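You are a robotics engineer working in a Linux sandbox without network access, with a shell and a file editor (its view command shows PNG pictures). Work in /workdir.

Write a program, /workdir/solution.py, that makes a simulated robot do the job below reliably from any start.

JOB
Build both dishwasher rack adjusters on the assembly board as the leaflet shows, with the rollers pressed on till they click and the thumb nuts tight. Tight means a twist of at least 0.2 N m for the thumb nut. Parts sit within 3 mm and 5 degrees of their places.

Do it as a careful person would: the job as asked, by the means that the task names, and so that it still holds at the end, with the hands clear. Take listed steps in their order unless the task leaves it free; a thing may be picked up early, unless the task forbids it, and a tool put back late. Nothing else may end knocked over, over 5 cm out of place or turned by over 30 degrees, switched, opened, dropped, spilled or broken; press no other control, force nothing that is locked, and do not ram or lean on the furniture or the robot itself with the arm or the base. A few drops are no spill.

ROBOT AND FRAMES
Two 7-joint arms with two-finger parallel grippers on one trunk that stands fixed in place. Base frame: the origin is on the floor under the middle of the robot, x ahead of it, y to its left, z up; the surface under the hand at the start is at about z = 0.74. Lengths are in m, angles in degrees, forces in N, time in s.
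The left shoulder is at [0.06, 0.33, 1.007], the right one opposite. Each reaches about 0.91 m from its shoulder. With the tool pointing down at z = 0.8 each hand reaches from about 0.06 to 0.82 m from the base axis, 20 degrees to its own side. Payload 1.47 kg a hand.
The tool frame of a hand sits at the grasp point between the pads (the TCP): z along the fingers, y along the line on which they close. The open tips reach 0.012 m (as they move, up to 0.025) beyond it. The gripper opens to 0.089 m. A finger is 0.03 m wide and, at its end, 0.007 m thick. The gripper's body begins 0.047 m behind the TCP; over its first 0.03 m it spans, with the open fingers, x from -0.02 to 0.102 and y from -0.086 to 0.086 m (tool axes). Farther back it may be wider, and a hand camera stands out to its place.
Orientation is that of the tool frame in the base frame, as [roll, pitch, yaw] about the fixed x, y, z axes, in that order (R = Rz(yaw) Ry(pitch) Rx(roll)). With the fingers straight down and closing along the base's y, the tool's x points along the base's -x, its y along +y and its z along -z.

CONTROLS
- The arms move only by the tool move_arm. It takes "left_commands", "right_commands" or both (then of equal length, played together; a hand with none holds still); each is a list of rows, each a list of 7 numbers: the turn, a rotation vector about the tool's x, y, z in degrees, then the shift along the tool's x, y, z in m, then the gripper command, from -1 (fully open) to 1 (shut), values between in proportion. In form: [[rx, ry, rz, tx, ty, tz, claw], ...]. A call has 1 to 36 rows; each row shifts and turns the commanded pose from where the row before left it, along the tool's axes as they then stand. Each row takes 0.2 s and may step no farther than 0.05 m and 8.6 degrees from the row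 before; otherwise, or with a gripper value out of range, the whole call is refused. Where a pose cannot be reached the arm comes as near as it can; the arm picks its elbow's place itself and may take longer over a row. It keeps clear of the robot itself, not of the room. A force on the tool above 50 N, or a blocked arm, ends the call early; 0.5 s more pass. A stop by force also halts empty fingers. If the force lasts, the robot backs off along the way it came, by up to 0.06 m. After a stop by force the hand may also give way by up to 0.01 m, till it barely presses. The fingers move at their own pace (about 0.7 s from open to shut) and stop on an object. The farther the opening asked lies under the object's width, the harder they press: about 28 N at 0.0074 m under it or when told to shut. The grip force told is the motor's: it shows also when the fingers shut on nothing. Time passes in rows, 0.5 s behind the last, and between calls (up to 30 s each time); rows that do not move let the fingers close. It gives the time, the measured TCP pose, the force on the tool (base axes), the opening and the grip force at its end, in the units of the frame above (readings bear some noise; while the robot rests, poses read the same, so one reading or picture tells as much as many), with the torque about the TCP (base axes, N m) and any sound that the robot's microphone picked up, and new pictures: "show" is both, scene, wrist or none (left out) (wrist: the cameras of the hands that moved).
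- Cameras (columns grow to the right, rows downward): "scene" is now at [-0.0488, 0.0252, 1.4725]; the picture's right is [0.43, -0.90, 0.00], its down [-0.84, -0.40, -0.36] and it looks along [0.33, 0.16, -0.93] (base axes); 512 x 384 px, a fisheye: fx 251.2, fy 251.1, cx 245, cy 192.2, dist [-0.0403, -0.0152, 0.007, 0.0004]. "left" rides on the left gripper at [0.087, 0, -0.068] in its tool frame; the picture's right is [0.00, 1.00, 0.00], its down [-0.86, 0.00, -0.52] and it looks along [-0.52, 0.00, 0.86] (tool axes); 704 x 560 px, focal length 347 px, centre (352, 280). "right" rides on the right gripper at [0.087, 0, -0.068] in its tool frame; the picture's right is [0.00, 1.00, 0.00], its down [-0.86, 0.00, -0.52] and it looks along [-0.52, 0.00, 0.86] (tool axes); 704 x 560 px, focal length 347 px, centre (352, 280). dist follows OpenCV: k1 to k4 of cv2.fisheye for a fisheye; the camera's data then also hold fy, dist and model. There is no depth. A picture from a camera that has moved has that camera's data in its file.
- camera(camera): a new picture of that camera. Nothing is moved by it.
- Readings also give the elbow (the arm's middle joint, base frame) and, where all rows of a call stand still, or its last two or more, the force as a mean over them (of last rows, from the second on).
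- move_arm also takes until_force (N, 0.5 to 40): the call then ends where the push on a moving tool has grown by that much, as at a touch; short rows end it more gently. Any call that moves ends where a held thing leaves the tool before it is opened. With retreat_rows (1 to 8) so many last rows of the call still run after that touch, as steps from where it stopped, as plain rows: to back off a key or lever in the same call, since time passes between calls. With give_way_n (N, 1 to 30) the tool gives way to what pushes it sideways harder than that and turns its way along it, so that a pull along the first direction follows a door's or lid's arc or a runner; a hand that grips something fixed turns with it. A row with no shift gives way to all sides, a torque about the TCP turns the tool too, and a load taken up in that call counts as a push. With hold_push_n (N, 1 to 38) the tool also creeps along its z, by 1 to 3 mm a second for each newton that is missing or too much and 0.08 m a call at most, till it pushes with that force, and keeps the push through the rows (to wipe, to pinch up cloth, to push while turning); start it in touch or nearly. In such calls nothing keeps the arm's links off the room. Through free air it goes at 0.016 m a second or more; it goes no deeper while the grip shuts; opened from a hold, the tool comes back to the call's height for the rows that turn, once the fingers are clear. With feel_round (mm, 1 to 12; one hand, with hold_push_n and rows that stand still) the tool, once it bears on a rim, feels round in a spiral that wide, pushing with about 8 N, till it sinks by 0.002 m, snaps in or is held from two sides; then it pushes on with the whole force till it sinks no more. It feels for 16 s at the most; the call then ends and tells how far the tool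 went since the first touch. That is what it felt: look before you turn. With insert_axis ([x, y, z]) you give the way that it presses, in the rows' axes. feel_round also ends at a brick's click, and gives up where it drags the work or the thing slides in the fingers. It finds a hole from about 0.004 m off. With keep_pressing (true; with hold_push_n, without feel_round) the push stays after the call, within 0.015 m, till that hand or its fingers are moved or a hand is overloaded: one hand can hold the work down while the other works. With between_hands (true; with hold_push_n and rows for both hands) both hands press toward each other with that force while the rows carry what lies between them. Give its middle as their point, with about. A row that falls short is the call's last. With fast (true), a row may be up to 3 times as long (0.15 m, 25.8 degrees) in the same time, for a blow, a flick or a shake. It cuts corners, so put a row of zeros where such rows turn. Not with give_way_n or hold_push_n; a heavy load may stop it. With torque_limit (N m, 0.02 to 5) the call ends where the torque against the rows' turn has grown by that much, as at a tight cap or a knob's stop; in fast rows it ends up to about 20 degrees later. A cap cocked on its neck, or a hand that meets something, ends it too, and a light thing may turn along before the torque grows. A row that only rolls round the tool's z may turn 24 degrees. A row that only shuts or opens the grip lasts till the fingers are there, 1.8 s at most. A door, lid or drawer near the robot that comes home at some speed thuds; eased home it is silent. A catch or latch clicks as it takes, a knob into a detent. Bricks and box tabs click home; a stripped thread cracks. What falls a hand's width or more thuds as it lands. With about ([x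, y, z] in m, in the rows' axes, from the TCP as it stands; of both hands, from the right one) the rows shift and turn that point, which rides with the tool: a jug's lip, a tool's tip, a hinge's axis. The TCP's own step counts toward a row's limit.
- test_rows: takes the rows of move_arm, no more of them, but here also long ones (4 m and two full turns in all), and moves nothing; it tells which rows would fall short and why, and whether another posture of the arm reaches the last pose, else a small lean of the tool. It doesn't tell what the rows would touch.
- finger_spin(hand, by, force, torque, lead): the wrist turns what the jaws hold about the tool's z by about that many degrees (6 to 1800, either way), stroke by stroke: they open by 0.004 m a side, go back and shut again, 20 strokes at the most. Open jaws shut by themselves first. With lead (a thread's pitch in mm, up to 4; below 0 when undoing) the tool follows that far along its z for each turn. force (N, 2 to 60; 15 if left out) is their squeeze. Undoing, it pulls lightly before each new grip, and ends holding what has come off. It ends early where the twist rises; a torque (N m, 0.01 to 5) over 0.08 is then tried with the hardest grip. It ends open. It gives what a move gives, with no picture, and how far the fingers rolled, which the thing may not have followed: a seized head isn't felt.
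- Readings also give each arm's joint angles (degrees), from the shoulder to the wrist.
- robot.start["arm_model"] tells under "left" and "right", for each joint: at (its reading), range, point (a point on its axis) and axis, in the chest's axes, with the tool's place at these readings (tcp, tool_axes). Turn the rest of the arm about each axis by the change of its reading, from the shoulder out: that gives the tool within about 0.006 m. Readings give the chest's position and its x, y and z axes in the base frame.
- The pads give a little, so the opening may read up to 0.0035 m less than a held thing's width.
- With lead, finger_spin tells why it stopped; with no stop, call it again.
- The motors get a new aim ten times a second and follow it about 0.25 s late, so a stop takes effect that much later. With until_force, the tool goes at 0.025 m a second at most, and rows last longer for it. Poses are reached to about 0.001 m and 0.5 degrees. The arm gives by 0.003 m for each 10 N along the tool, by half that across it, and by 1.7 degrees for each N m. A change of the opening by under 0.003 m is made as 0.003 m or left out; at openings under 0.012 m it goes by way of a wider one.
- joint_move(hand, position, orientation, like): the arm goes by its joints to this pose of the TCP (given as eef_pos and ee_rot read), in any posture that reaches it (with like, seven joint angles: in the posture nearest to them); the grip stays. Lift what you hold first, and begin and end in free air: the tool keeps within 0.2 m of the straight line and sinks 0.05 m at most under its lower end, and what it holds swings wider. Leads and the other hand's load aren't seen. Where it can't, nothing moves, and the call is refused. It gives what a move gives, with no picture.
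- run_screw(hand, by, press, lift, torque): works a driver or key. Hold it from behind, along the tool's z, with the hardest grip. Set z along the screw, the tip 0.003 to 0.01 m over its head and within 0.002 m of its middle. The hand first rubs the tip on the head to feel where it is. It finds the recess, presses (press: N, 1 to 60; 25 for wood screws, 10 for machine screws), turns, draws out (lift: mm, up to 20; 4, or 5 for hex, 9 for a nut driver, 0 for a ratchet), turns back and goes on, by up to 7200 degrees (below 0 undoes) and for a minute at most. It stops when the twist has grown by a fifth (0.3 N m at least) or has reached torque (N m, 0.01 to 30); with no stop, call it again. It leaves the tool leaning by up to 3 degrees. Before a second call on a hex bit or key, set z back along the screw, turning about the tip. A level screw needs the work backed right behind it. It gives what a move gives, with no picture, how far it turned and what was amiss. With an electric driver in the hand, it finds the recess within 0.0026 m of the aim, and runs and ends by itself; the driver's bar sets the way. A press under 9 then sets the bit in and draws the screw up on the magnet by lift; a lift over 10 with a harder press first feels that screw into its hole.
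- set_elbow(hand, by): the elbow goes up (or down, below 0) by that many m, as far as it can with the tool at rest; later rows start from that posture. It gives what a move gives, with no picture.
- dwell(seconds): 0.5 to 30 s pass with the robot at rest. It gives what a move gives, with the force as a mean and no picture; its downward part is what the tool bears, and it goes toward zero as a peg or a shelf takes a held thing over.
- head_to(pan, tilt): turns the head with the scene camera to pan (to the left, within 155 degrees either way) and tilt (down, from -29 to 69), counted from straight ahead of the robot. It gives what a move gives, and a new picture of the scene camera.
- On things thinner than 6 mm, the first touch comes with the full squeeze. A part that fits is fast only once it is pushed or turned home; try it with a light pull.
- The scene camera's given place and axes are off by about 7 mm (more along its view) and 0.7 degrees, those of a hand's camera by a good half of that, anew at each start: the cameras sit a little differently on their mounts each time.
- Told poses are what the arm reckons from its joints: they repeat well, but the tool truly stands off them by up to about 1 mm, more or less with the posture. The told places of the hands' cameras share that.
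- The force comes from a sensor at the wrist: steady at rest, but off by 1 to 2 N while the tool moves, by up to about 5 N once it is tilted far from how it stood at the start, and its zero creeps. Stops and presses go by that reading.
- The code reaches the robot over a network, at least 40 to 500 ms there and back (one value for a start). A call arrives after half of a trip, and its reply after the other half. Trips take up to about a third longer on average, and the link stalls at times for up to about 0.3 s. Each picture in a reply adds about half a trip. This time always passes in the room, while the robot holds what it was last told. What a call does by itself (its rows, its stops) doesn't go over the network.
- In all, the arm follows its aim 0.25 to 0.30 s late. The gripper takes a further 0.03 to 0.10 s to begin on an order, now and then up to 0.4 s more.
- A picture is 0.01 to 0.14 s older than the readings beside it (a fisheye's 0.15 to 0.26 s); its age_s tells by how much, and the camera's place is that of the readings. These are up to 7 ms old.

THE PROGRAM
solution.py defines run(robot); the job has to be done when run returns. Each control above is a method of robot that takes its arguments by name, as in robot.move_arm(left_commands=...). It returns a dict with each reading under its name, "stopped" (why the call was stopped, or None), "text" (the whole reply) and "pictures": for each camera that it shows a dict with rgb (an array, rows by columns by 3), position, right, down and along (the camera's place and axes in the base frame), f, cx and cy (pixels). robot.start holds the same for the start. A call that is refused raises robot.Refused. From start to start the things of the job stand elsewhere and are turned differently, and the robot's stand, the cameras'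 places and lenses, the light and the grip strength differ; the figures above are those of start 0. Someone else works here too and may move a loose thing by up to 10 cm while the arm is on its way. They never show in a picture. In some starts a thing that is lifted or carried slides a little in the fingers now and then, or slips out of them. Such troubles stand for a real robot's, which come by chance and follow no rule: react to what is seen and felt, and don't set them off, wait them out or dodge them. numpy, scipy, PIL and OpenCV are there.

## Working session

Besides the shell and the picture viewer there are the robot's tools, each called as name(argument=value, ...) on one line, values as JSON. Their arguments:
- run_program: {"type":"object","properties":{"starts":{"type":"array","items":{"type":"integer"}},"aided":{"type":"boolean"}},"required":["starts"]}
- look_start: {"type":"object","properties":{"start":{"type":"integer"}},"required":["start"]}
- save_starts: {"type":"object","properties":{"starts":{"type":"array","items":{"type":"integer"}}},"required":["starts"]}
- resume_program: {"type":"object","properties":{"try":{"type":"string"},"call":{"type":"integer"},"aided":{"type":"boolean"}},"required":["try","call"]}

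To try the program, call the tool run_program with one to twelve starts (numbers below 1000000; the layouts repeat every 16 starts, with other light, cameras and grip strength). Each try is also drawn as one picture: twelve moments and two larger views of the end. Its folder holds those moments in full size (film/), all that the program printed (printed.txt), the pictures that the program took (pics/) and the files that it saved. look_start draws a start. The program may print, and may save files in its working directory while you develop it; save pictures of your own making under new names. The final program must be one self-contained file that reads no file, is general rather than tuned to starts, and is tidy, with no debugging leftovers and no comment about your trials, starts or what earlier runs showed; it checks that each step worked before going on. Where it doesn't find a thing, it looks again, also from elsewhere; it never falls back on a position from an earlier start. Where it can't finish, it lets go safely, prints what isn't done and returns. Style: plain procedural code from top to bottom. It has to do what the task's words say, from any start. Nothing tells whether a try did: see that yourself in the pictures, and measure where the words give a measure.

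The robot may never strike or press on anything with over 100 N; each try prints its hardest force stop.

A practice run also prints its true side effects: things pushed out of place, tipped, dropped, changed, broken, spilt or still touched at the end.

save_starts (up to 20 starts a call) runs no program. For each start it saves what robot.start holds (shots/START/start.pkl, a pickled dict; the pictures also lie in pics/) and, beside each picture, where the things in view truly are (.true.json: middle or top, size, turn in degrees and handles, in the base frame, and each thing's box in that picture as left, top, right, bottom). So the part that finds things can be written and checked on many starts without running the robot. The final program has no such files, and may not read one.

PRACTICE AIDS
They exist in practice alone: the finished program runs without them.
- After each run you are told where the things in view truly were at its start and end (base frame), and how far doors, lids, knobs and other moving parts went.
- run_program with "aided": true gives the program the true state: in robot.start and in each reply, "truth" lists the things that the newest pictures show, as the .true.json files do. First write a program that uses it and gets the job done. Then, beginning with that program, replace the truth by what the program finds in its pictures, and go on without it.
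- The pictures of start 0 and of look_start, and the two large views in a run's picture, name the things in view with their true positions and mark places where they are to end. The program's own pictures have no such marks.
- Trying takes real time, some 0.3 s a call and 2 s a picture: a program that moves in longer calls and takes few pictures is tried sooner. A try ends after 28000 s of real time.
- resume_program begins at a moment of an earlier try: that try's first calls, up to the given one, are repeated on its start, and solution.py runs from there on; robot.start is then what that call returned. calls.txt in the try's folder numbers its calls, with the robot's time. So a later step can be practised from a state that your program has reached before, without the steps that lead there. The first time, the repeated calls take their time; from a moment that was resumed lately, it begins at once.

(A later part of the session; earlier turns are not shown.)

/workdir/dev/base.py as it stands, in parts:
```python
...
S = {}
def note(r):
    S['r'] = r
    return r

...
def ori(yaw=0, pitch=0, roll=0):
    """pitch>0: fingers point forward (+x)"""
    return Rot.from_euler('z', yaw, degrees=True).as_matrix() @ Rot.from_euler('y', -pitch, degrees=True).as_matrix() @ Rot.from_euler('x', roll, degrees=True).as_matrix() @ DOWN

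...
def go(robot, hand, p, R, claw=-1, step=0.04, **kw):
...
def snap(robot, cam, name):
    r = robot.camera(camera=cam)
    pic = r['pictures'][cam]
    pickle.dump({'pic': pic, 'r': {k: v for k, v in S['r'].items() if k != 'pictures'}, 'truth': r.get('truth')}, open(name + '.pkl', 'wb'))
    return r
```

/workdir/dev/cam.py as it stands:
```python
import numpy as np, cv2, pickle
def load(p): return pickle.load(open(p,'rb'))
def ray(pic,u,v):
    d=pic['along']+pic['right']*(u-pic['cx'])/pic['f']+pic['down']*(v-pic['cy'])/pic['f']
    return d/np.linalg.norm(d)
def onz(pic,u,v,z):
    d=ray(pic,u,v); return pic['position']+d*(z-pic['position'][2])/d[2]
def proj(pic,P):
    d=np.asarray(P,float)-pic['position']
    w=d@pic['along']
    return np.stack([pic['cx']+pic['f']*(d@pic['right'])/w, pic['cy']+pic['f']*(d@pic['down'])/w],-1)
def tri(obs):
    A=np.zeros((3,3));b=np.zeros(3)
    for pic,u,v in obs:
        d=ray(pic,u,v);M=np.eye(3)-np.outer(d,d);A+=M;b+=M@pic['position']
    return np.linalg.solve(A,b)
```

run_program(starts=[0], aided=true)

```text
start 0: the program ran to its end; ended at 159 s after 160 calls; force stops 0; side effects: none; picture: runs/003_start0/film.png
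truly, at the start (base frame, m): assembly board middle [0.692, 0.014, 0.755], turned -90.0 degrees; adjuster carrier middle [0.736, 0.324, 0.762], turned -90.0 degrees; toothed slider middle [0.696, 0.4, 0.751], turned -90.0 degrees; ratchet pawl middle [0.72, 0.243, 0.751], turned -90.0 degrees; button spring middle [0.666, 0.24, 0.749], turned -90.0 degrees; adjuster button middle [0.618, 0.24, 0.752], turned -90.0 degrees; adjuster cover middle [0.582, 0.336, 0.752], turned -90.0 degrees; adjuster carrier middle [0.736, -0.296, 0.762], turned -90.0 degrees; toothed slider middle [0.696, -0.22, 0.751], turned -90.0 degrees; ratchet pawl middle [0.72, -0.376, 0.751], turned -90.0 degrees; button spring middle [0.666, -0.38, 0.749], turned -90.0 degrees; adjuster button middle [0.618, -0.38, 0.752], turned -90.0 degrees; adjuster cover middle [0.582, -0.284, 0.752], turned -90.0 degrees; rail roller middle [0.616, 0.404, 0.752], turned -90.0 degrees; thumb nut middle [0.571, 0.234, 0.756], turned -90.0 degrees; rail roller middle [0.537, 0.422, 0.752], turned -111.0 degrees
truly, at the end (base frame, m): assembly board middle [0.692, 0.014, 0.755], turned -90.0 degrees; adjuster carrier middle [0.736, 0.324, 0.762], turned -90.0 degrees; toothed slider middle [0.696, 0.4, 0.751], turned -90.0 degrees; adjuster cover middle [0.582, 0.336, 0.752], turned -90.0 degrees; adjuster carrier middle [0.736, -0.296, 0.762], turned -90.0 degrees; toothed slider middle [0.696, -0.22, 0.751], turned -90.0 degrees; ratchet pawl middle [0.72, -0.376, 0.751], turned -90.0 degrees; button spring middle [0.666, -0.38, 0.749], turned -90.0 degrees; adjuster button middle [0.618, -0.38, 0.752], turned -90.0 degrees; adjuster cover middle [0.582, -0.284, 0.752], turned -90.0 degrees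; rail roller middle [0.616, 0.404, 0.752], turned -90.0 degrees; rail roller middle [0.537, 0.422, 0.752], turned -111.0 degrees; rail roller middle [0.616, -0.216, 0.752], turned -90.0 degrees; thumb nut middle [0.571, -0.386, 0.756], turned -90.0 degrees; rail roller middle [0.551, -0.216, 0.752], turned -90.0 degrees; thumb nut middle [0.534, -0.352, 0.756], turned -90.0 degrees
0.9 -1.1  0. ] [ 0.1 -0.2 -0.1] None [-54.7, 65.5, 88.3, 103.2, -66.4, 82.9, -133.3]
right go [ 0.5986 -0.26    0.8274] err [0.  0.7 0.2] [ 0.2  0.2 -0. ] None [-53.6, 67.7, 83.8, 104.3, -69.2, 79.0, -132.5]
right go [ 0.5986 -0.2593  0.87  ] err [ 0.3 -0.2 -0.3] [0. 0. 0.] None [-54.1, 65.5, 88.0, 102.5, -66.1, 83.1, -133.5]
right go [ 0.566 -0.26   0.87 ] err [-0.2  0.3  0. ] [-0.18 -0.2   0.22] None [-74.3, 63.1, 93.2, 132.2, -91.0, 61.8, -115.9]
right go [ 0.566  -0.26    0.8195] err [ 0.4  0.1 -0.5] [-0.18  0.1  -0.28] None [-71.2, 65.4, 85.5, 132.3, -98.5, 59.3, -111.7]
right go [ 0.5664 -0.2599  0.87  ] err [-0.7 -1.1  0.7] [-0.09  0.   -0.04] None [-74.3, 62.2, 93.1, 132.0, -90.2, 61.5, -115.6]
right go [ 0.5861 -0.2841  0.87  ] err [-5.4  7.  -1.1] [  0.76  -0.82 -15.57] None [-73.7, 91.5, 100.5, 122.6, -87.5, 78.6, -175.3]
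right go [ 0.5861 -0.2841  0.8222] err [-5.1  6.6 46.8] [  0.62  -0.84 -15.6 ] None [-73.6, 91.3, 100.5, 122.5, -87.5, 78.6, -175.2]
right go [ 0.581  -0.2775  0.87  ] err [-0.1  0.   0.2] [0. 0. 0.] None [-73.6, 91.2, 100.6, 122.5, -87.3, 78.7, -175.2]
right go [ 0.6    -0.2614  0.87  ] err [-19.1 -16.1   0.1] [ 19.76  -8.62 -45.03] None [-73.6, 91.2, 100.6, 122.5, -87.3, 78.7, -175.2]
right go [ 0.6    -0.2614  0.8274] err [-19.1 -16.1  42.7] [ 19.76  -8.62 -45.03] None [-73.6, 91.2, 100.6, 122.5, -87.3, 78.7, -175.2]
right go [ 0.5809 -0.2775  0.87  ] err [0.  0.  0.2] [0. 0. 0.] None [-73.6, 91.2, 100.6, 122.5, -87.3, 78.7, -175.2]
right go [ 0.5861 -0.2359  0.87  ] err [-0.3  0.3  0.3] [ 0.01 -0.21 -0.13] None [-47.6, 73.5, 95.8, 110.3, -89.6, 100.4, -57.8]
right go [ 0.5861 -0.2359  0.8222] err [ 0.1 -0.3 -0.5] [-0.04 -0.13  0.03] None [-47.5, 77.1, 91.2, 112.0, -94.3, 97.5, -56.3]
right go [ 0.5862 -0.2362  0.87  ] err [ 0.5 -1.  -0.4] [-0.05  0.29  0.1 ] None [-47.5, 74.1, 96.0, 110.0, -89.9, 101.0, -58.4]
right go [ 0.6    -0.2586  0.87  ] err [-0.1  0.8  1. ] [ 0.3 -0.1 -0. ] None [-52.5, 82.1, 99.9, 101.4, -80.1, 97.8, -39.7]
right go [ 0.6    -0.2586  0.8274] err [-0.4  0.1  0. ] [0.1 0.1 0. ] None [-53.2, 85.0, 95.9, 103.3, -83.6, 94.6, -39.4]
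right go [ 0.5996 -0.2585  0.87  ] err [ 0.6 -0.1 -0.6] [-0.1  0.1  0. ] None [-52.4, 81.8, 99.6, 101.2, -79.9, 97.8, -39.9]
right go [ 0.557 -0.26   0.87 ] err [-0.3  0.1  0.1] [ 0.1 -0.2  0.3] None [-58.0, 86.6, 103.9, 111.6, -81.7, 101.4, -125.4]
right go [ 0.557  -0.26    0.8958] err [-0.2 -0.3 -0.8] [-0.2  0.3 -0.3] None [-57.2, 84.0, 105.9, 109.5, -78.7, 103.1, -125.2]
```

```bash
cd /workdir/dev; python3 -c "
from cam import *
def g(i):
    im=cv2.rotate(load(f'../runs/003_start0/panel{i:02d}.pkl')['pic']['rgb'][:,:,::-1],cv2.ROTATE_180)
    return cv2.resize(im[160:420,212:492],None,fx=2.5,fy=2.5,interpolation=cv2.INTER_CUBIC)
for k in range(3):
    ims=[g(4*k+i+1) for i in range(4)]
    cv2.imwrite(f'../pics/m{k}.png',np.vstack([np.hstack(ims[:2]),np.hstack(ims[2:])]))
"
```

```text
(no output)
```

View /workdir/pics/m0.png

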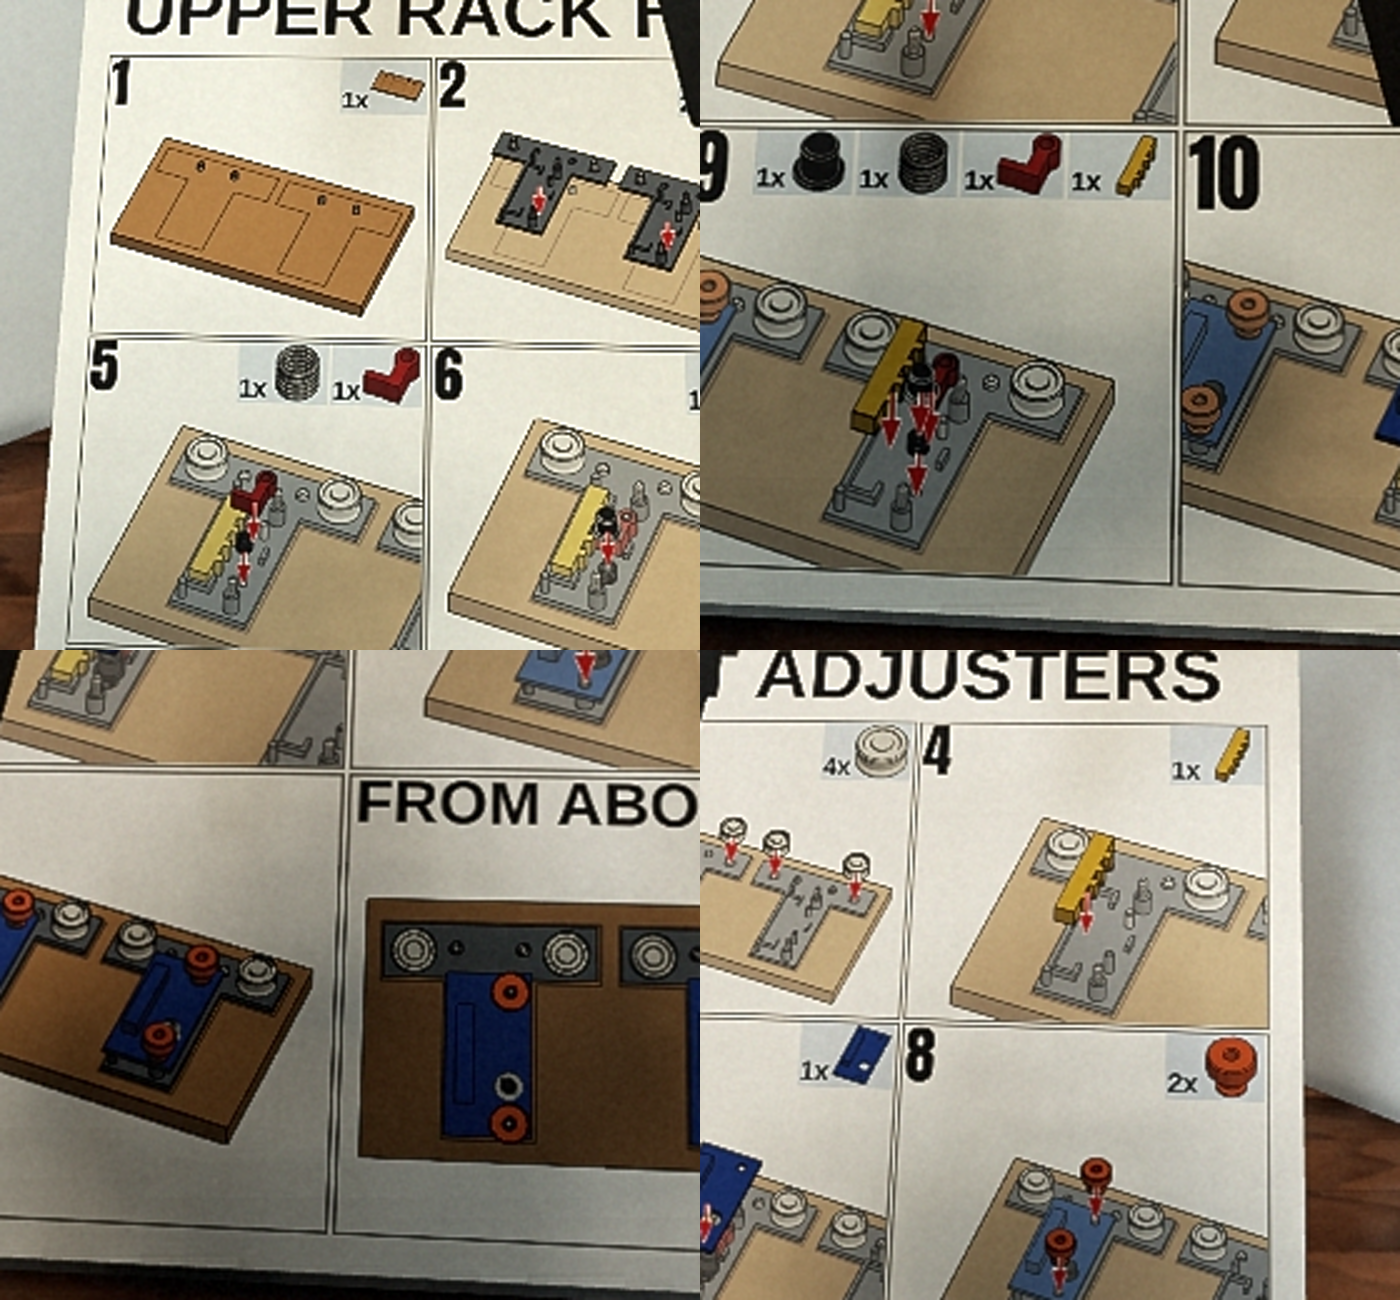

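View /workdir/pics/m1.png

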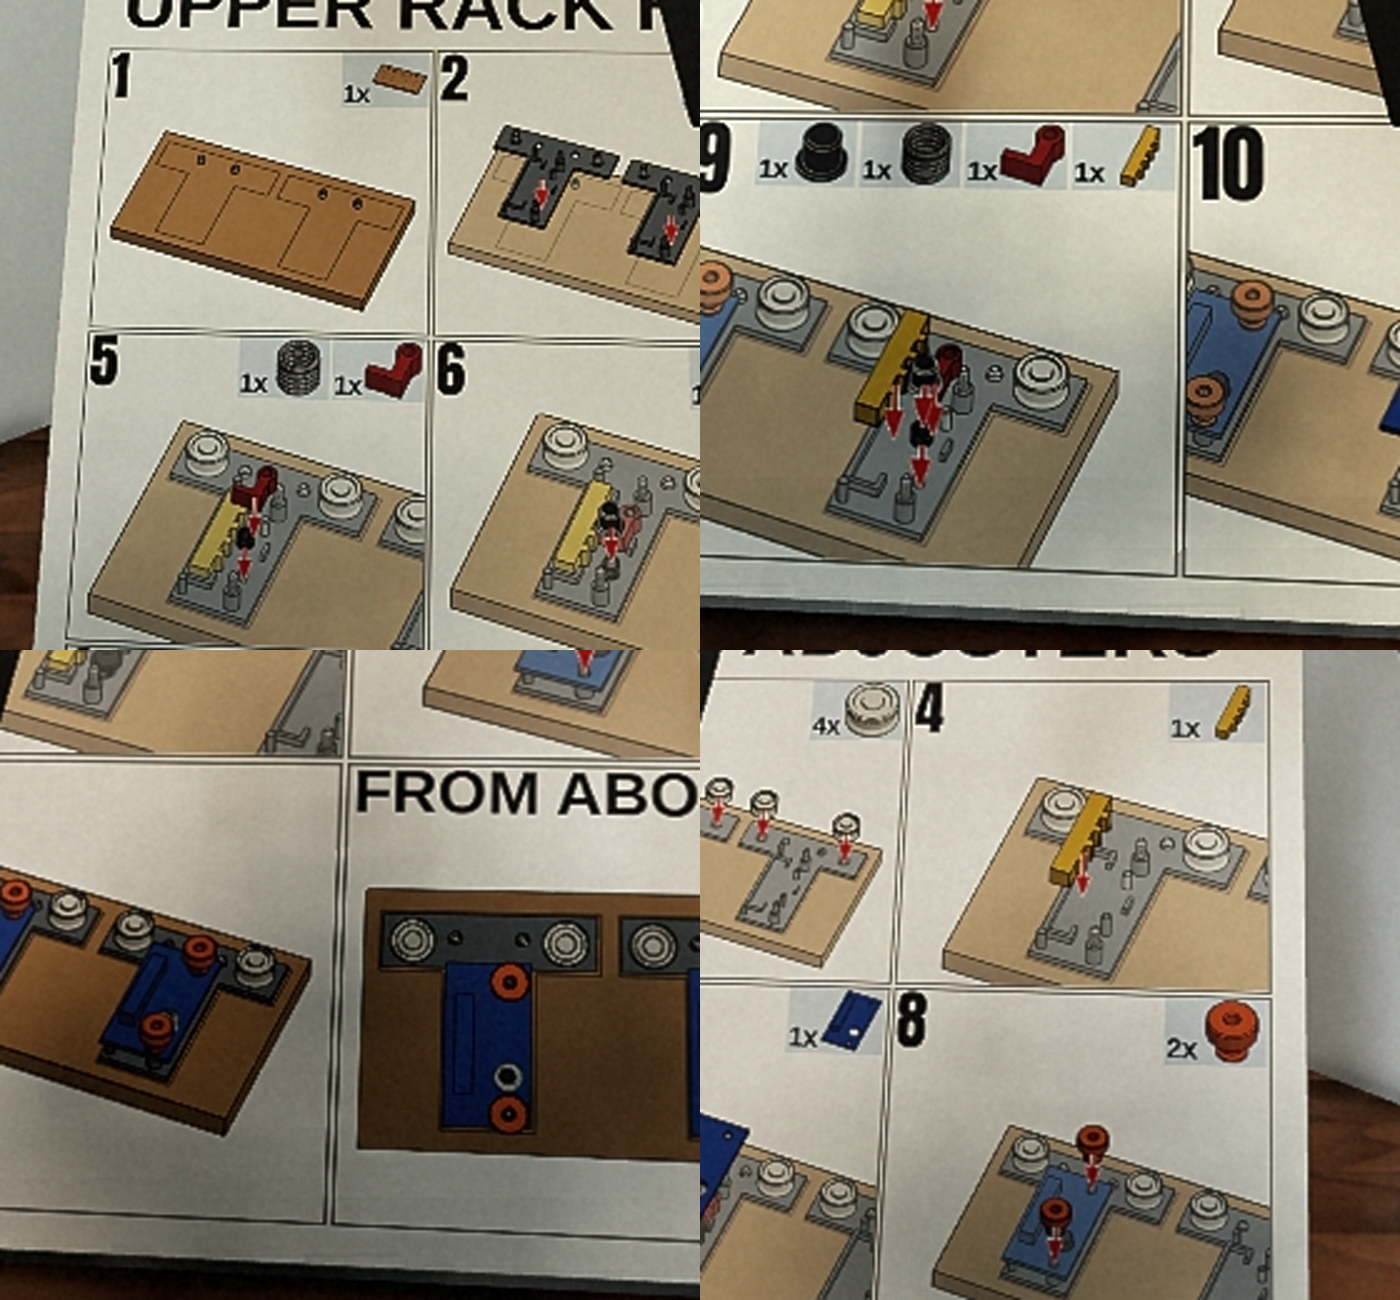

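View /workdir/pics/m2.png

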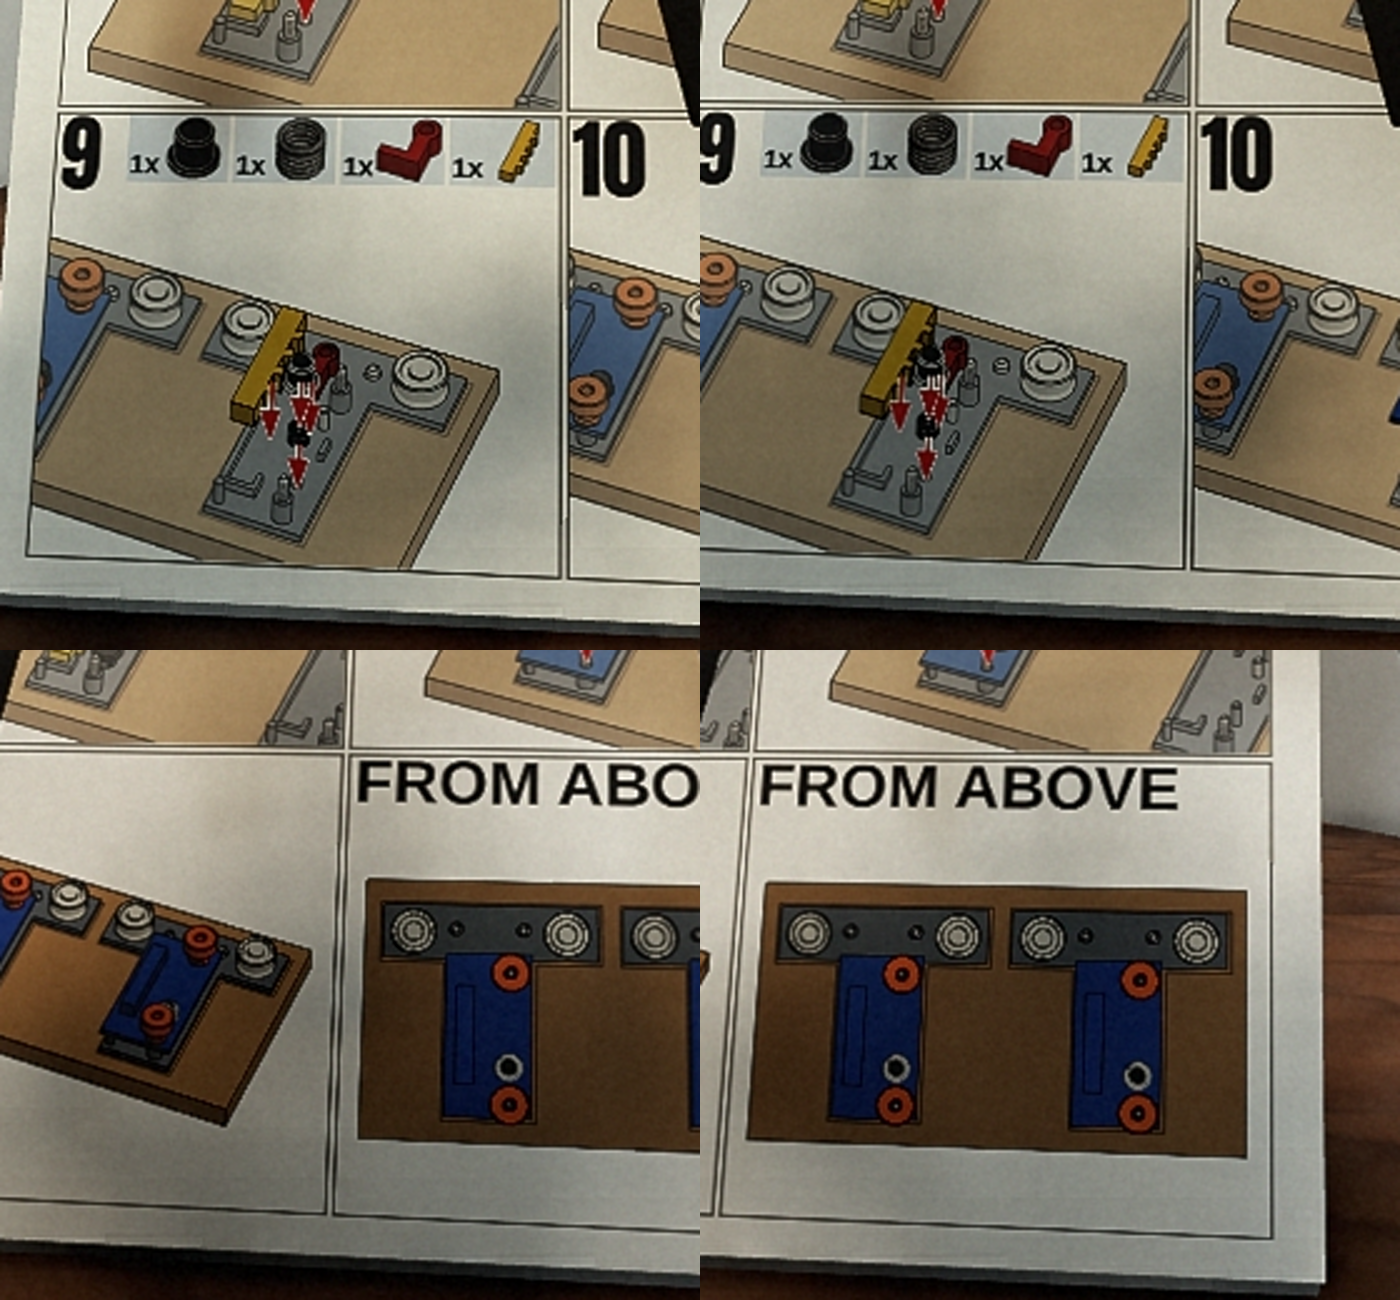

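```bash
cd /workdir/dev; head -70 ../runs/003_start0/printed.txt | cut -c1-170; python3 -c "
from cam import *
def g(i):
    im=cv2.rotate(load(f'../runs/003_start0/view{i:02d}.pkl')['pic']['rgb'][:,:,::-1],cv2.ROTATE_180)
    return cv2.resize(im,None,fx=.7,fy=.7,interpolation=cv2.INTER_AREA)
for k in range(2):
    ims=[g(16*k+i) for i in range(16)]
    cv2.imwrite(f'../pics/m{k}.png',np.vstack([np.hstack(ims[4*j:4*j+4]) for j in range(4)]))
"
```

```text
left go [0.5  0.35 1.  ] err [-0.1  0.4  0.2] [-0.1  0.1 -0.1] None [59.2, -13.0, -57.3, 118.5, -11.6, 69.1, -173.3]
right go [ 0.6 -0.1  1. ] err [ 1.  -1.4  0.1] [ 0.09  0.2  -0.27] None [-39.5, 27.7, 77.0, 104.1, -45.0, 58.5, -127.0]
right go [ 0.7 -0.1  1. ] err [-0.2  1.5  1. ] [-0.08 -0.    0.44] None [-26.5, 31.6, 59.9, 99.0, -69.2, 42.0, -114.4]
right go [ 0.9565 -0.1495  1.0066] err [-83.5  13.9   0.6] [-0.08 -1.5   0.04] None [8.1, 70.9, 51.0, 19.5, -63.4, 62.1, -153.7]
right go [ 0.9156 -0.1495  0.9301] err [-39.5  12.5  65.2] [ 0.  -1.3  0.2] None [7.4, 71.3, 50.0, 20.8, -62.6, 60.7, -153.4]
right go [ 0.8747 -0.1495  0.8535] err [ 0.1 -0.5 -0.1] [ 0.16 -0.    0.02] None [-3.3, 72.3, 43.4, 45.4, -65.9, 43.3, -140.1]
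right go [ 0.8808 -0.048   0.8535] err [ -5.5 -44.6  -1.3] [ 0.  -0.1  0.4] None [11.3, 82.2, 40.8, 21.5, -60.0, 49.6, -146.8]
right go [ 0.9217 -0.048   0.9301] err [-45.9 -44.8 -76.2] [ 0.08 -0.2   0.36] None [11.3, 81.9, 39.7, 21.8, -58.8, 49.3, -146.8]
right go [ 0.9626 -0.048   1.0066] err [ -86.9  -44.3 -150.7] [ 0.08 -0.2   0.46] None [12.3, 82.7, 39.6, 19.5, -58.1, 50.0, -147.9]
right go [ 0.7    -0.0923  1.    ] err [0.2 1.2 0.5] [0. 0. 0.] None [-18.0, 28.7, 50.0, 96.1, -56.9, 41.3, -121.8]
right go [ 0.55 -0.3   0.95] err [ 0.1  1.3 -0.6] [ 0.3 -0.2  0.2] None [-65.5, 15.7, 74.3, 113.7, -16.8, 62.7, -164.2]
left go [0.7 0.1 1. ] err [0.5 0.1 0.3] [-0.08  0.2   0.24] None [63.4, 25.2, -46.5, 104.3, 4.8, 20.8, -157.8]
left go [0.9748 0.155  1.0066] err [-99.2 -19.9  -2.2] [-0.08 -1.5  -0.36] None [20.7, 66.8, -23.9, 24.4, 13.9, 54.0, -166.7]
left go [0.9339 0.155  0.9301] err [-57.4 -19.6  71.8] [-0.08 -1.6  -0.36] None [20.8, 66.7, -23.9, 24.9, 14.0, 53.5, -166.8]
left go [0.893  0.155  0.8535] err [-0.7  0.4  0.6] [0.16 0.1  0.22] None [15.7, 84.5, -19.2, 14.2, 10.1, 47.1, -164.7]
left go [0.8869 0.0535 0.8535] err [ 3.5 88.4  0.1] [0.16 0.   0.12] None [17.9, 81.5, -19.3, 20.1, 9.6, 44.5, -163.8]
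left go [0.9278 0.0535 0.9301] err [-37.9  86.9 -74.5] [0.24 0.1  0.18] None [18.0, 81.3, -19.3, 20.2, 9.6, 44.7, -163.7]
left go [0.9687 0.0535 1.0066] err [ -78.5   86.1 -149.2] [0.16 0.   0.12] None [18.1, 80.8, -18.8, 20.8, 9.0, 44.5, -163.6]
left go [0.7    0.1396 1.    ] err [-0.5 -0.8  0. ] [-0.08 -0.1   0.04] None [40.3, 18.0, -24.1, 104.8, -10.2, 24.8, -152.5]
left go [0.55 0.35 0.95] err [-0.8  0.8 -0.9] [0.1 0.1 0.2] None [-61.0, 9.7, 61.5, 114.1, -9.7, 61.7, -174.9]
right go [ 0.55   -0.2996  0.87  ] err [-0.4  0.4  0.9] [-0.   0.1  0.1] None [-56.8, 23.5, 64.7, 119.3, -26.4, 53.3, -157.7]
right go [ 0.7745 -0.296   0.87  ] err [-86.9  -2.7  -1.6] [ -0.1  -12.2   -0.06] None [-7.9, 68.7, 41.2, 29.9, -34.2, 106.5, -168.1]
right go [ 0.7745 -0.296   0.852 ] err [-85.4  -2.7  17.7] [ -0.2  -12.3   -0.12] None [-4.3, 72.4, 40.7, 20.8, -35.4, 110.0, -170.1]
right go [ 0.6891 -0.2987  0.87  ] err [-0.4  0.5  0. ] [0.  0.1 0. ] None [-4.1, 72.5, 40.8, 20.4, -35.6, 110.3, -170.2]
right go [ 0.7346 -0.296   0.87  ] err [-0.3 -0.3 -1.3] [-0.1  0.4 -0.1] None [-23.6, 59.4, 52.9, 60.2, -44.4, 79.1, -158.6]
right go [ 0.7346 -0.296   0.8324] err [ 0.3 -0.7  1.6] [ 0.2 -0.3 -0.1] None [-24.8, 60.9, 51.8, 63.9, -45.5, 74.0, -157.5]
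right go [ 0.7349 -0.2967  0.87  ] err [-0.6  1.2 -1.6] [0. 0. 0.] None [-24.2, 58.6, 52.5, 61.8, -43.8, 77.5, -158.4]
right go [ 0.702 -0.296  0.87 ] err [ 0.2 -1.5  1.2] [-0.09 -0.2   0.36] None [-45.6, 40.8, 55.9, 105.1, -60.1, 35.6, -138.6]
right go [ 0.702  -0.296   0.8245] err [-0.7  1.2 -0.4] [ 0.36  0.2  -0.03] None [-41.6, 44.4, 50.2, 105.0, -65.4, 31.7, -133.9]
right go [ 0.7013 -0.2948  0.87  ] err [ 0.5 -0.2  0.3] [-0.  -0.1  0. ] None [-44.8, 40.5, 55.2, 104.9, -59.1, 35.4, -138.6]
right go [ 0.7221 -0.3201  0.87  ] err [-9.4 10.7 -0.1] [  1.09  -2.08 -27.28] None [-57.8, 79.3, 90.0, 94.9, -81.8, 67.0, -175.4]
right go [ 0.7221 -0.3201  0.8272] err [-8.8 11.  42.5] [  1.17  -2.   -26.75] None [-57.2, 87.6, 97.0, 94.5, -89.4, 74.7, -175.6]
right go [ 0.7133 -0.3091  0.87  ] err [ 0.  -0.4 -0.5] [-0.13  0.03 -0.04] None [-57.2, 87.5, 96.9, 94.5, -89.4, 74.7, -175.5]
right go [ 0.736  -0.2974  0.87  ] err [-22.8 -12.   -0.5] [ 19.89 -11.62 -55.93] None [-57.2, 87.6, 96.9, 94.5, -89.4, 74.7, -175.5]
right go [ 0.736  -0.2974  0.8324] err [-22.8 -12.   37.2] [ 19.89 -11.62 -55.93] None [-57.2, 87.6, 96.9, 94.5, -89.4, 74.7, -175.5]
right go [ 0.7132 -0.3094  0.87  ] err [-0.1  0.2  0.9] [0. 0. 0.] None [-57.2, 87.5, 97.0, 94.5, -89.3, 74.7, -175.5]
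right go [ 0.7221 -0.2719  0.87  ] err [-0.2 -0.4 -0.7] [ 0.09  0.05 -0.3 ] None [-32.2, 76.2, 89.1, 76.9, -95.7, 97.2, -76.5]
right go [ 0.7221 -0.2719  0.8272] err [-0.3 -0.2 -0.7] [-0.09  0.16  0.13] None [-32.7, 79.4, 86.6, 78.5, -98.2, 94.2, -75.2]
right go [ 0.7218 -0.2721  0.87  ] err [0.3 0.7 0.4] [0. 0. 0.] None [-32.0, 75.3, 88.1, 76.7, -94.7, 96.5, -76.9]
right go [ 0.736  -0.2946  0.87  ] err [ 0.5 -1.   0.1] [-0.1  0.  -0.3] None [-29.5, 80.2, 93.5, 57.5, -83.7, 98.1, -61.0]
right go [ 0.736  -0.2946  0.8324] err [-0.3  0.6  0.4] [ 0.  -0.2  0.3] None [-31.3, 84.5, 94.0, 61.2, -87.2, 96.0, -60.1]
right go [ 0.7357 -0.294   0.87  ] err [ 0.1  0.3 -0.8] [-0.   0.   0.1] None [-29.9, 80.9, 94.5, 58.4, -84.7, 98.4, -61.1]
right go [ 0.693 -0.296  0.87 ] err [-0.6  0.1  0.7] [ 0.1 -0.1  0. ] None [-40.5, 82.2, 97.7, 75.8, -84.2, 99.2, -143.7]
right go [ 0.693  -0.296   0.9008] err [0.5 0.1 0.4] [ 0.1  0.1 -0.1] None [-38.8, 80.2, 100.1, 72.6, -83.4, 102.5, -144.6]
right go [ 0.6935 -0.2959  0.87  ] err [ 0.1 -0.3 -0.2] [-0.1  0.1  0. ] None [-40.0, 82.2, 97.6, 75.0, -84.3, 99.5, -143.9]
right go [ 0.7085 -0.37    0.87  ] err [-8.  35.3  0.4] [  0.07 -15.    -0.24] None [-9.5, 78.9, 88.5, 18.4, -82.1, 115.8, -169.7]
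right go [ 0.7085 -0.37    0.847 ] err [-7.9 35.5 23.3] [ -0.12 -15.    -0.16] None [-9.5, 78.9, 88.4, 18.6, -82.2, 115.8, -169.6]
right go [ 0.7006 -0.3345  0.87  ] err [ 0.  -0.2  0.3] [-0.  -0.1 -0.1] None [-12.4, 78.9, 89.2, 23.3, -81.5, 115.5, -167.5]
right go [ 0.6686 -0.37    0.87  ] err [-0.2  1.8 -1.5] [0.2 0.2 0.2] None [-52.2, 79.5, 95.2, 83.4, -79.9, 96.4, -148.0]
right go [ 0.6686 -0.37    0.8274] err [ 0.3 -1.9  1. ] [-0.3 -0.1  0.2] None [-53.3, 82.6, 92.5, 85.6, -83.1, 93.1, -147.5]
right go [ 0.6689 -0.3719  0.87  ] err [-0.4 -0.2  0.5] [0. 0. 0.] None [-52.7, 78.7, 94.6, 83.7, -79.5, 95.7, -148.3]
right go [ 0.636 -0.37   0.87 ] err [ 0.3  0.5 -0.3] [ 0.36 -0.2  -0.33] None [-76.1, 84.9, 96.7, 118.6, -99.6, 75.0, -134.8]
right go [ 0.636  -0.37    0.8195] err [-0.4 -0.2 -0.4] [-0.36  0.2   0.23] None [-76.1, 87.6, 90.9, 119.2, -105.2, 72.0, -134.3]
right go [ 0.6356 -0.3702  0.87  ] err [ 0.2  0.3 -0.3] [0. 0. 0.] None [-75.9, 84.7, 96.8, 118.5, -99.5, 75.6, -135.5]
right go [ 0.6561 -0.3941  0.87  ] err [-9.9 11.6  0.2] [  1.33  -2.25 -29.55] None [-74.9, 91.5, 99.9, 110.0, -90.5, 77.4, -175.4]
right go [ 0.6561 -0.3941  0.8222] err [-10.   11.6  47.9] [  1.19  -2.24 -29.68] None [-75.0, 91.4, 99.9, 110.1, -90.5, 77.4, -175.3]
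right go [ 0.6461 -0.3825  0.87  ] err [ 0.  -0.1  0.1] [0. 0. 0.] None [-75.0, 91.4, 99.9, 110.1, -90.5, 77.4, -175.2]
right go [ 0.67   -0.3714  0.87  ] err [-23.9 -11.2   0.1] [ 20.03 -12.38 -58.76] None [-75.0, 91.4, 99.9, 110.1, -90.5, 77.4, -175.2]
right go [ 0.67   -0.3714  0.8274] err [-23.9 -11.2  42.7] [ 19.94 -12.33 -58.77] None [-75.0, 91.4, 99.9, 110.1, -90.5, 77.4, -175.2]
right go [ 0.6461 -0.3826  0.87  ] err [0.  0.  0.1] [0. 0. 0.] None [-75.0, 91.4, 99.9, 110.1, -90.5, 77.4, -175.2]
right go [ 0.6561 -0.3459  0.87  ] err [ 0.2 -0.7 -0.7] [-0.13 -0.18  0.03] None [-53.1, 77.3, 94.8, 99.7, -96.1, 98.2, -74.4]
right go [ 0.6561 -0.3459  0.8222] err [-0.3  0.4 -0.1] [0.12 0.39 0.2 ] None [-53.1, 80.9, 91.1, 100.8, -99.6, 95.5, -73.2]
right go [ 0.6558 -0.3455  0.87  ] err [-0.6 -0.8  0.4] [0. 0. 0.] None [-53.0, 77.8, 95.4, 99.4, -96.0, 98.9, -74.9]
right go [ 0.67   -0.3686  0.87  ] err [ 0.1  0.7 -0.5] [ 0.2 -0.2 -0.3] None [-51.8, 83.4, 99.3, 83.3, -84.3, 99.7, -57.1]
right go [ 0.67   -0.3686  0.8274] err [ 0.6 -0.5  0.5] [-0.   0.1  0.1] None [-52.3, 86.8, 96.8, 84.8, -87.3, 97.1, -57.3]
right go [ 0.6706 -0.3691  0.87  ] err [-0.2 -0.2 -0.3] [-0.  -0.   0.2] None [-51.3, 83.7, 99.7, 82.7, -84.8, 100.5, -57.9]
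right go [ 0.627 -0.37   0.87 ] err [-0.1  0.3 -0.4] [-0.  -0.3 -0.1] None [-59.4, 86.4, 102.7, 95.6, -85.2, 102.0, -142.8]
right go [ 0.627  -0.37    0.8958] err [-0.2  1.   0.2] [-0.2  0.1 -0.1] None [-58.3, 83.5, 104.1, 93.3, -82.6, 103.8, -143.2]
right go [ 0.6268 -0.369   0.87  ] err [0.1 0.4 0.3] [0. 0. 0.] None [-58.9, 86.1, 102.6, 95.1, -85.0, 102.4, -142.8]
right go [ 0.6085 -0.35    0.87  ] err [-0.1 -0.9 -0.3] [ 0.34 -0.1  -0.11] None [-31.2, 80.2, 92.8, 51.4, -70.4, 126.6, -153.8]
```

View /workdir/pics/m0.png

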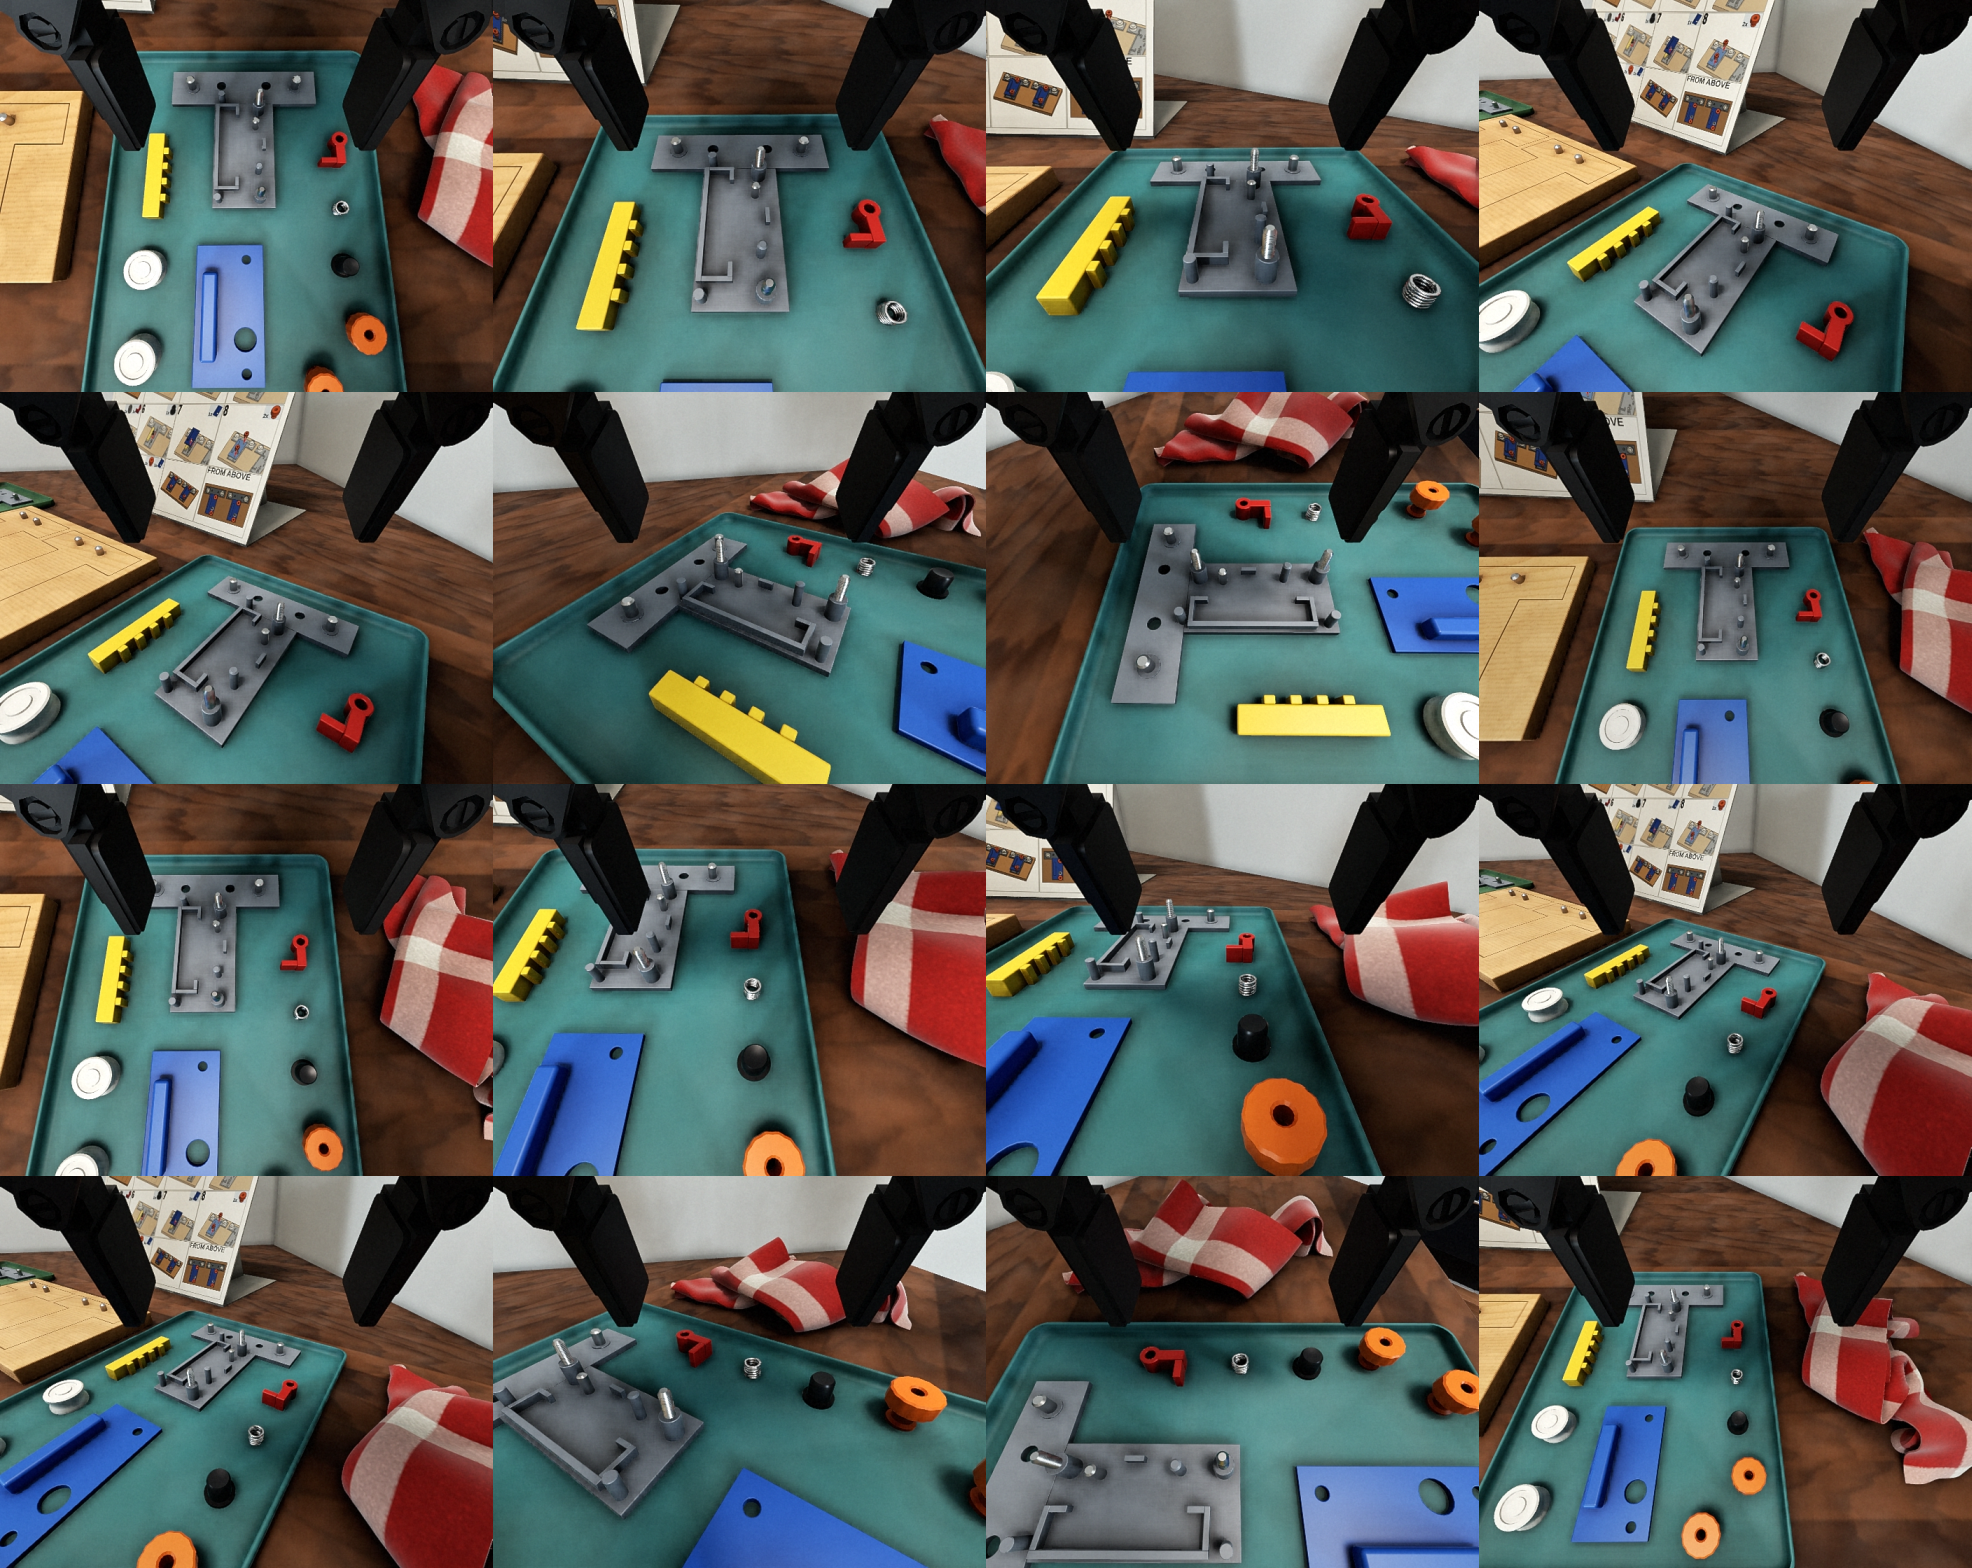

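```bash
cd /workdir; cat dev/base.py > solution.py; cat >> solution.py <<'EOF'

import time
def show(tag, hand='right'):
    r = S['r']
    print(tag, r['time_s'], r[hand + '_eef_pos'], r[hand + '_ee_rot'], r[hand + '_ft_force'], r[hand + '_grip_width'], r[hand + '_grasp_force'], r['stopped'])

def mv(robot, rows, tag, hand='right', **kw):
    t = time.time()
    note(robot.move_arm(**{hand + '_commands': rows}, **kw)); show(tag + ' (%.2f)' % (time.time() - t), hand)

def run(robot):
    note(robot.start)
    go(robot, 'left', [0.5, 0.35, 1.0], ori())
    go(robot, 'right', [0.70, -0.06, 0.86], ori()); show('arrive')
    for i in range(3):
        note(robot.dwell(seconds=0.5)); show('dwell')
    mv(robot, [[0] * 6 + [-1]], 'zero')
    mv(robot, [[0] * 6 + [-1]] * 3, 'zero3')
    for d in (0.0002, 0.0002, 0.0002, 0.0005, 0.001, -0.0002, -0.0002, -0.0005, -0.001, -0.002, 0.01, -0.01):
        mv(robot, [[0, 0, 0, d, 0, 0, -1]], 'x %g' % d)
    for d in (0.0002, 0.0002, 0.0005, 0.001, -0.0002, -0.0005, -0.001, 0.01, -0.01):
        mv(robot, [[0, 0, 0, 0, d, 0, -1]], 'y %g' % d)
    for d in (0.005,) * 4 + (-0.02,):
        mv(robot, [[0, 0, 0, 0, 0, d, -1]], 'z %g' % d)
    for d in (0.04, -0.04, 0.04, -0.04):
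        mv(robot, [[0, 0, 0, 0, d, 0, -1]] * 2, 'y %g' % d)
        note(robot.dwell(seconds=0.5)); show('dwell')
    k = 0
    for c in (-0.5, 0, 0.25, 0.5, 0.7, 0.85, 1):
        mv(robot, [[0] * 6 + [c]], 'claw %g' % c)
        note(robot.dwell(seconds=0.5)); show('dwell')
        snap(robot, 'right', 'claw%d' % k); k += 1
    mv(robot, [[0] * 6 + [-1]], 'open')
    k = 0
    for hand, y in (('right', -0.04), ('left', 0.07)):
        for yaw, z, pitch in ((0, 0.84, 0), (0, 0.92, 0), (0, 0.86, 20), (-45, 0.86, 0), (-90, 0.86, 0), (-135, 0.86, 0), (-179, 0.86, 0), (-90, 0.86, 0), (0, 0.86, 0)):
            go(robot, hand, [0.70, y, z], ori(yaw, pitch))
            note(robot.dwell(seconds=0.5))
            snap(robot, hand, 'cal%02d' % k); k += 1
        print(S['r']['text'])
        go(robot, hand, [0.55, 0.35 if hand == 'left' else -0.3, 0.95], ori())
EOF
```

```text
(no output)
```

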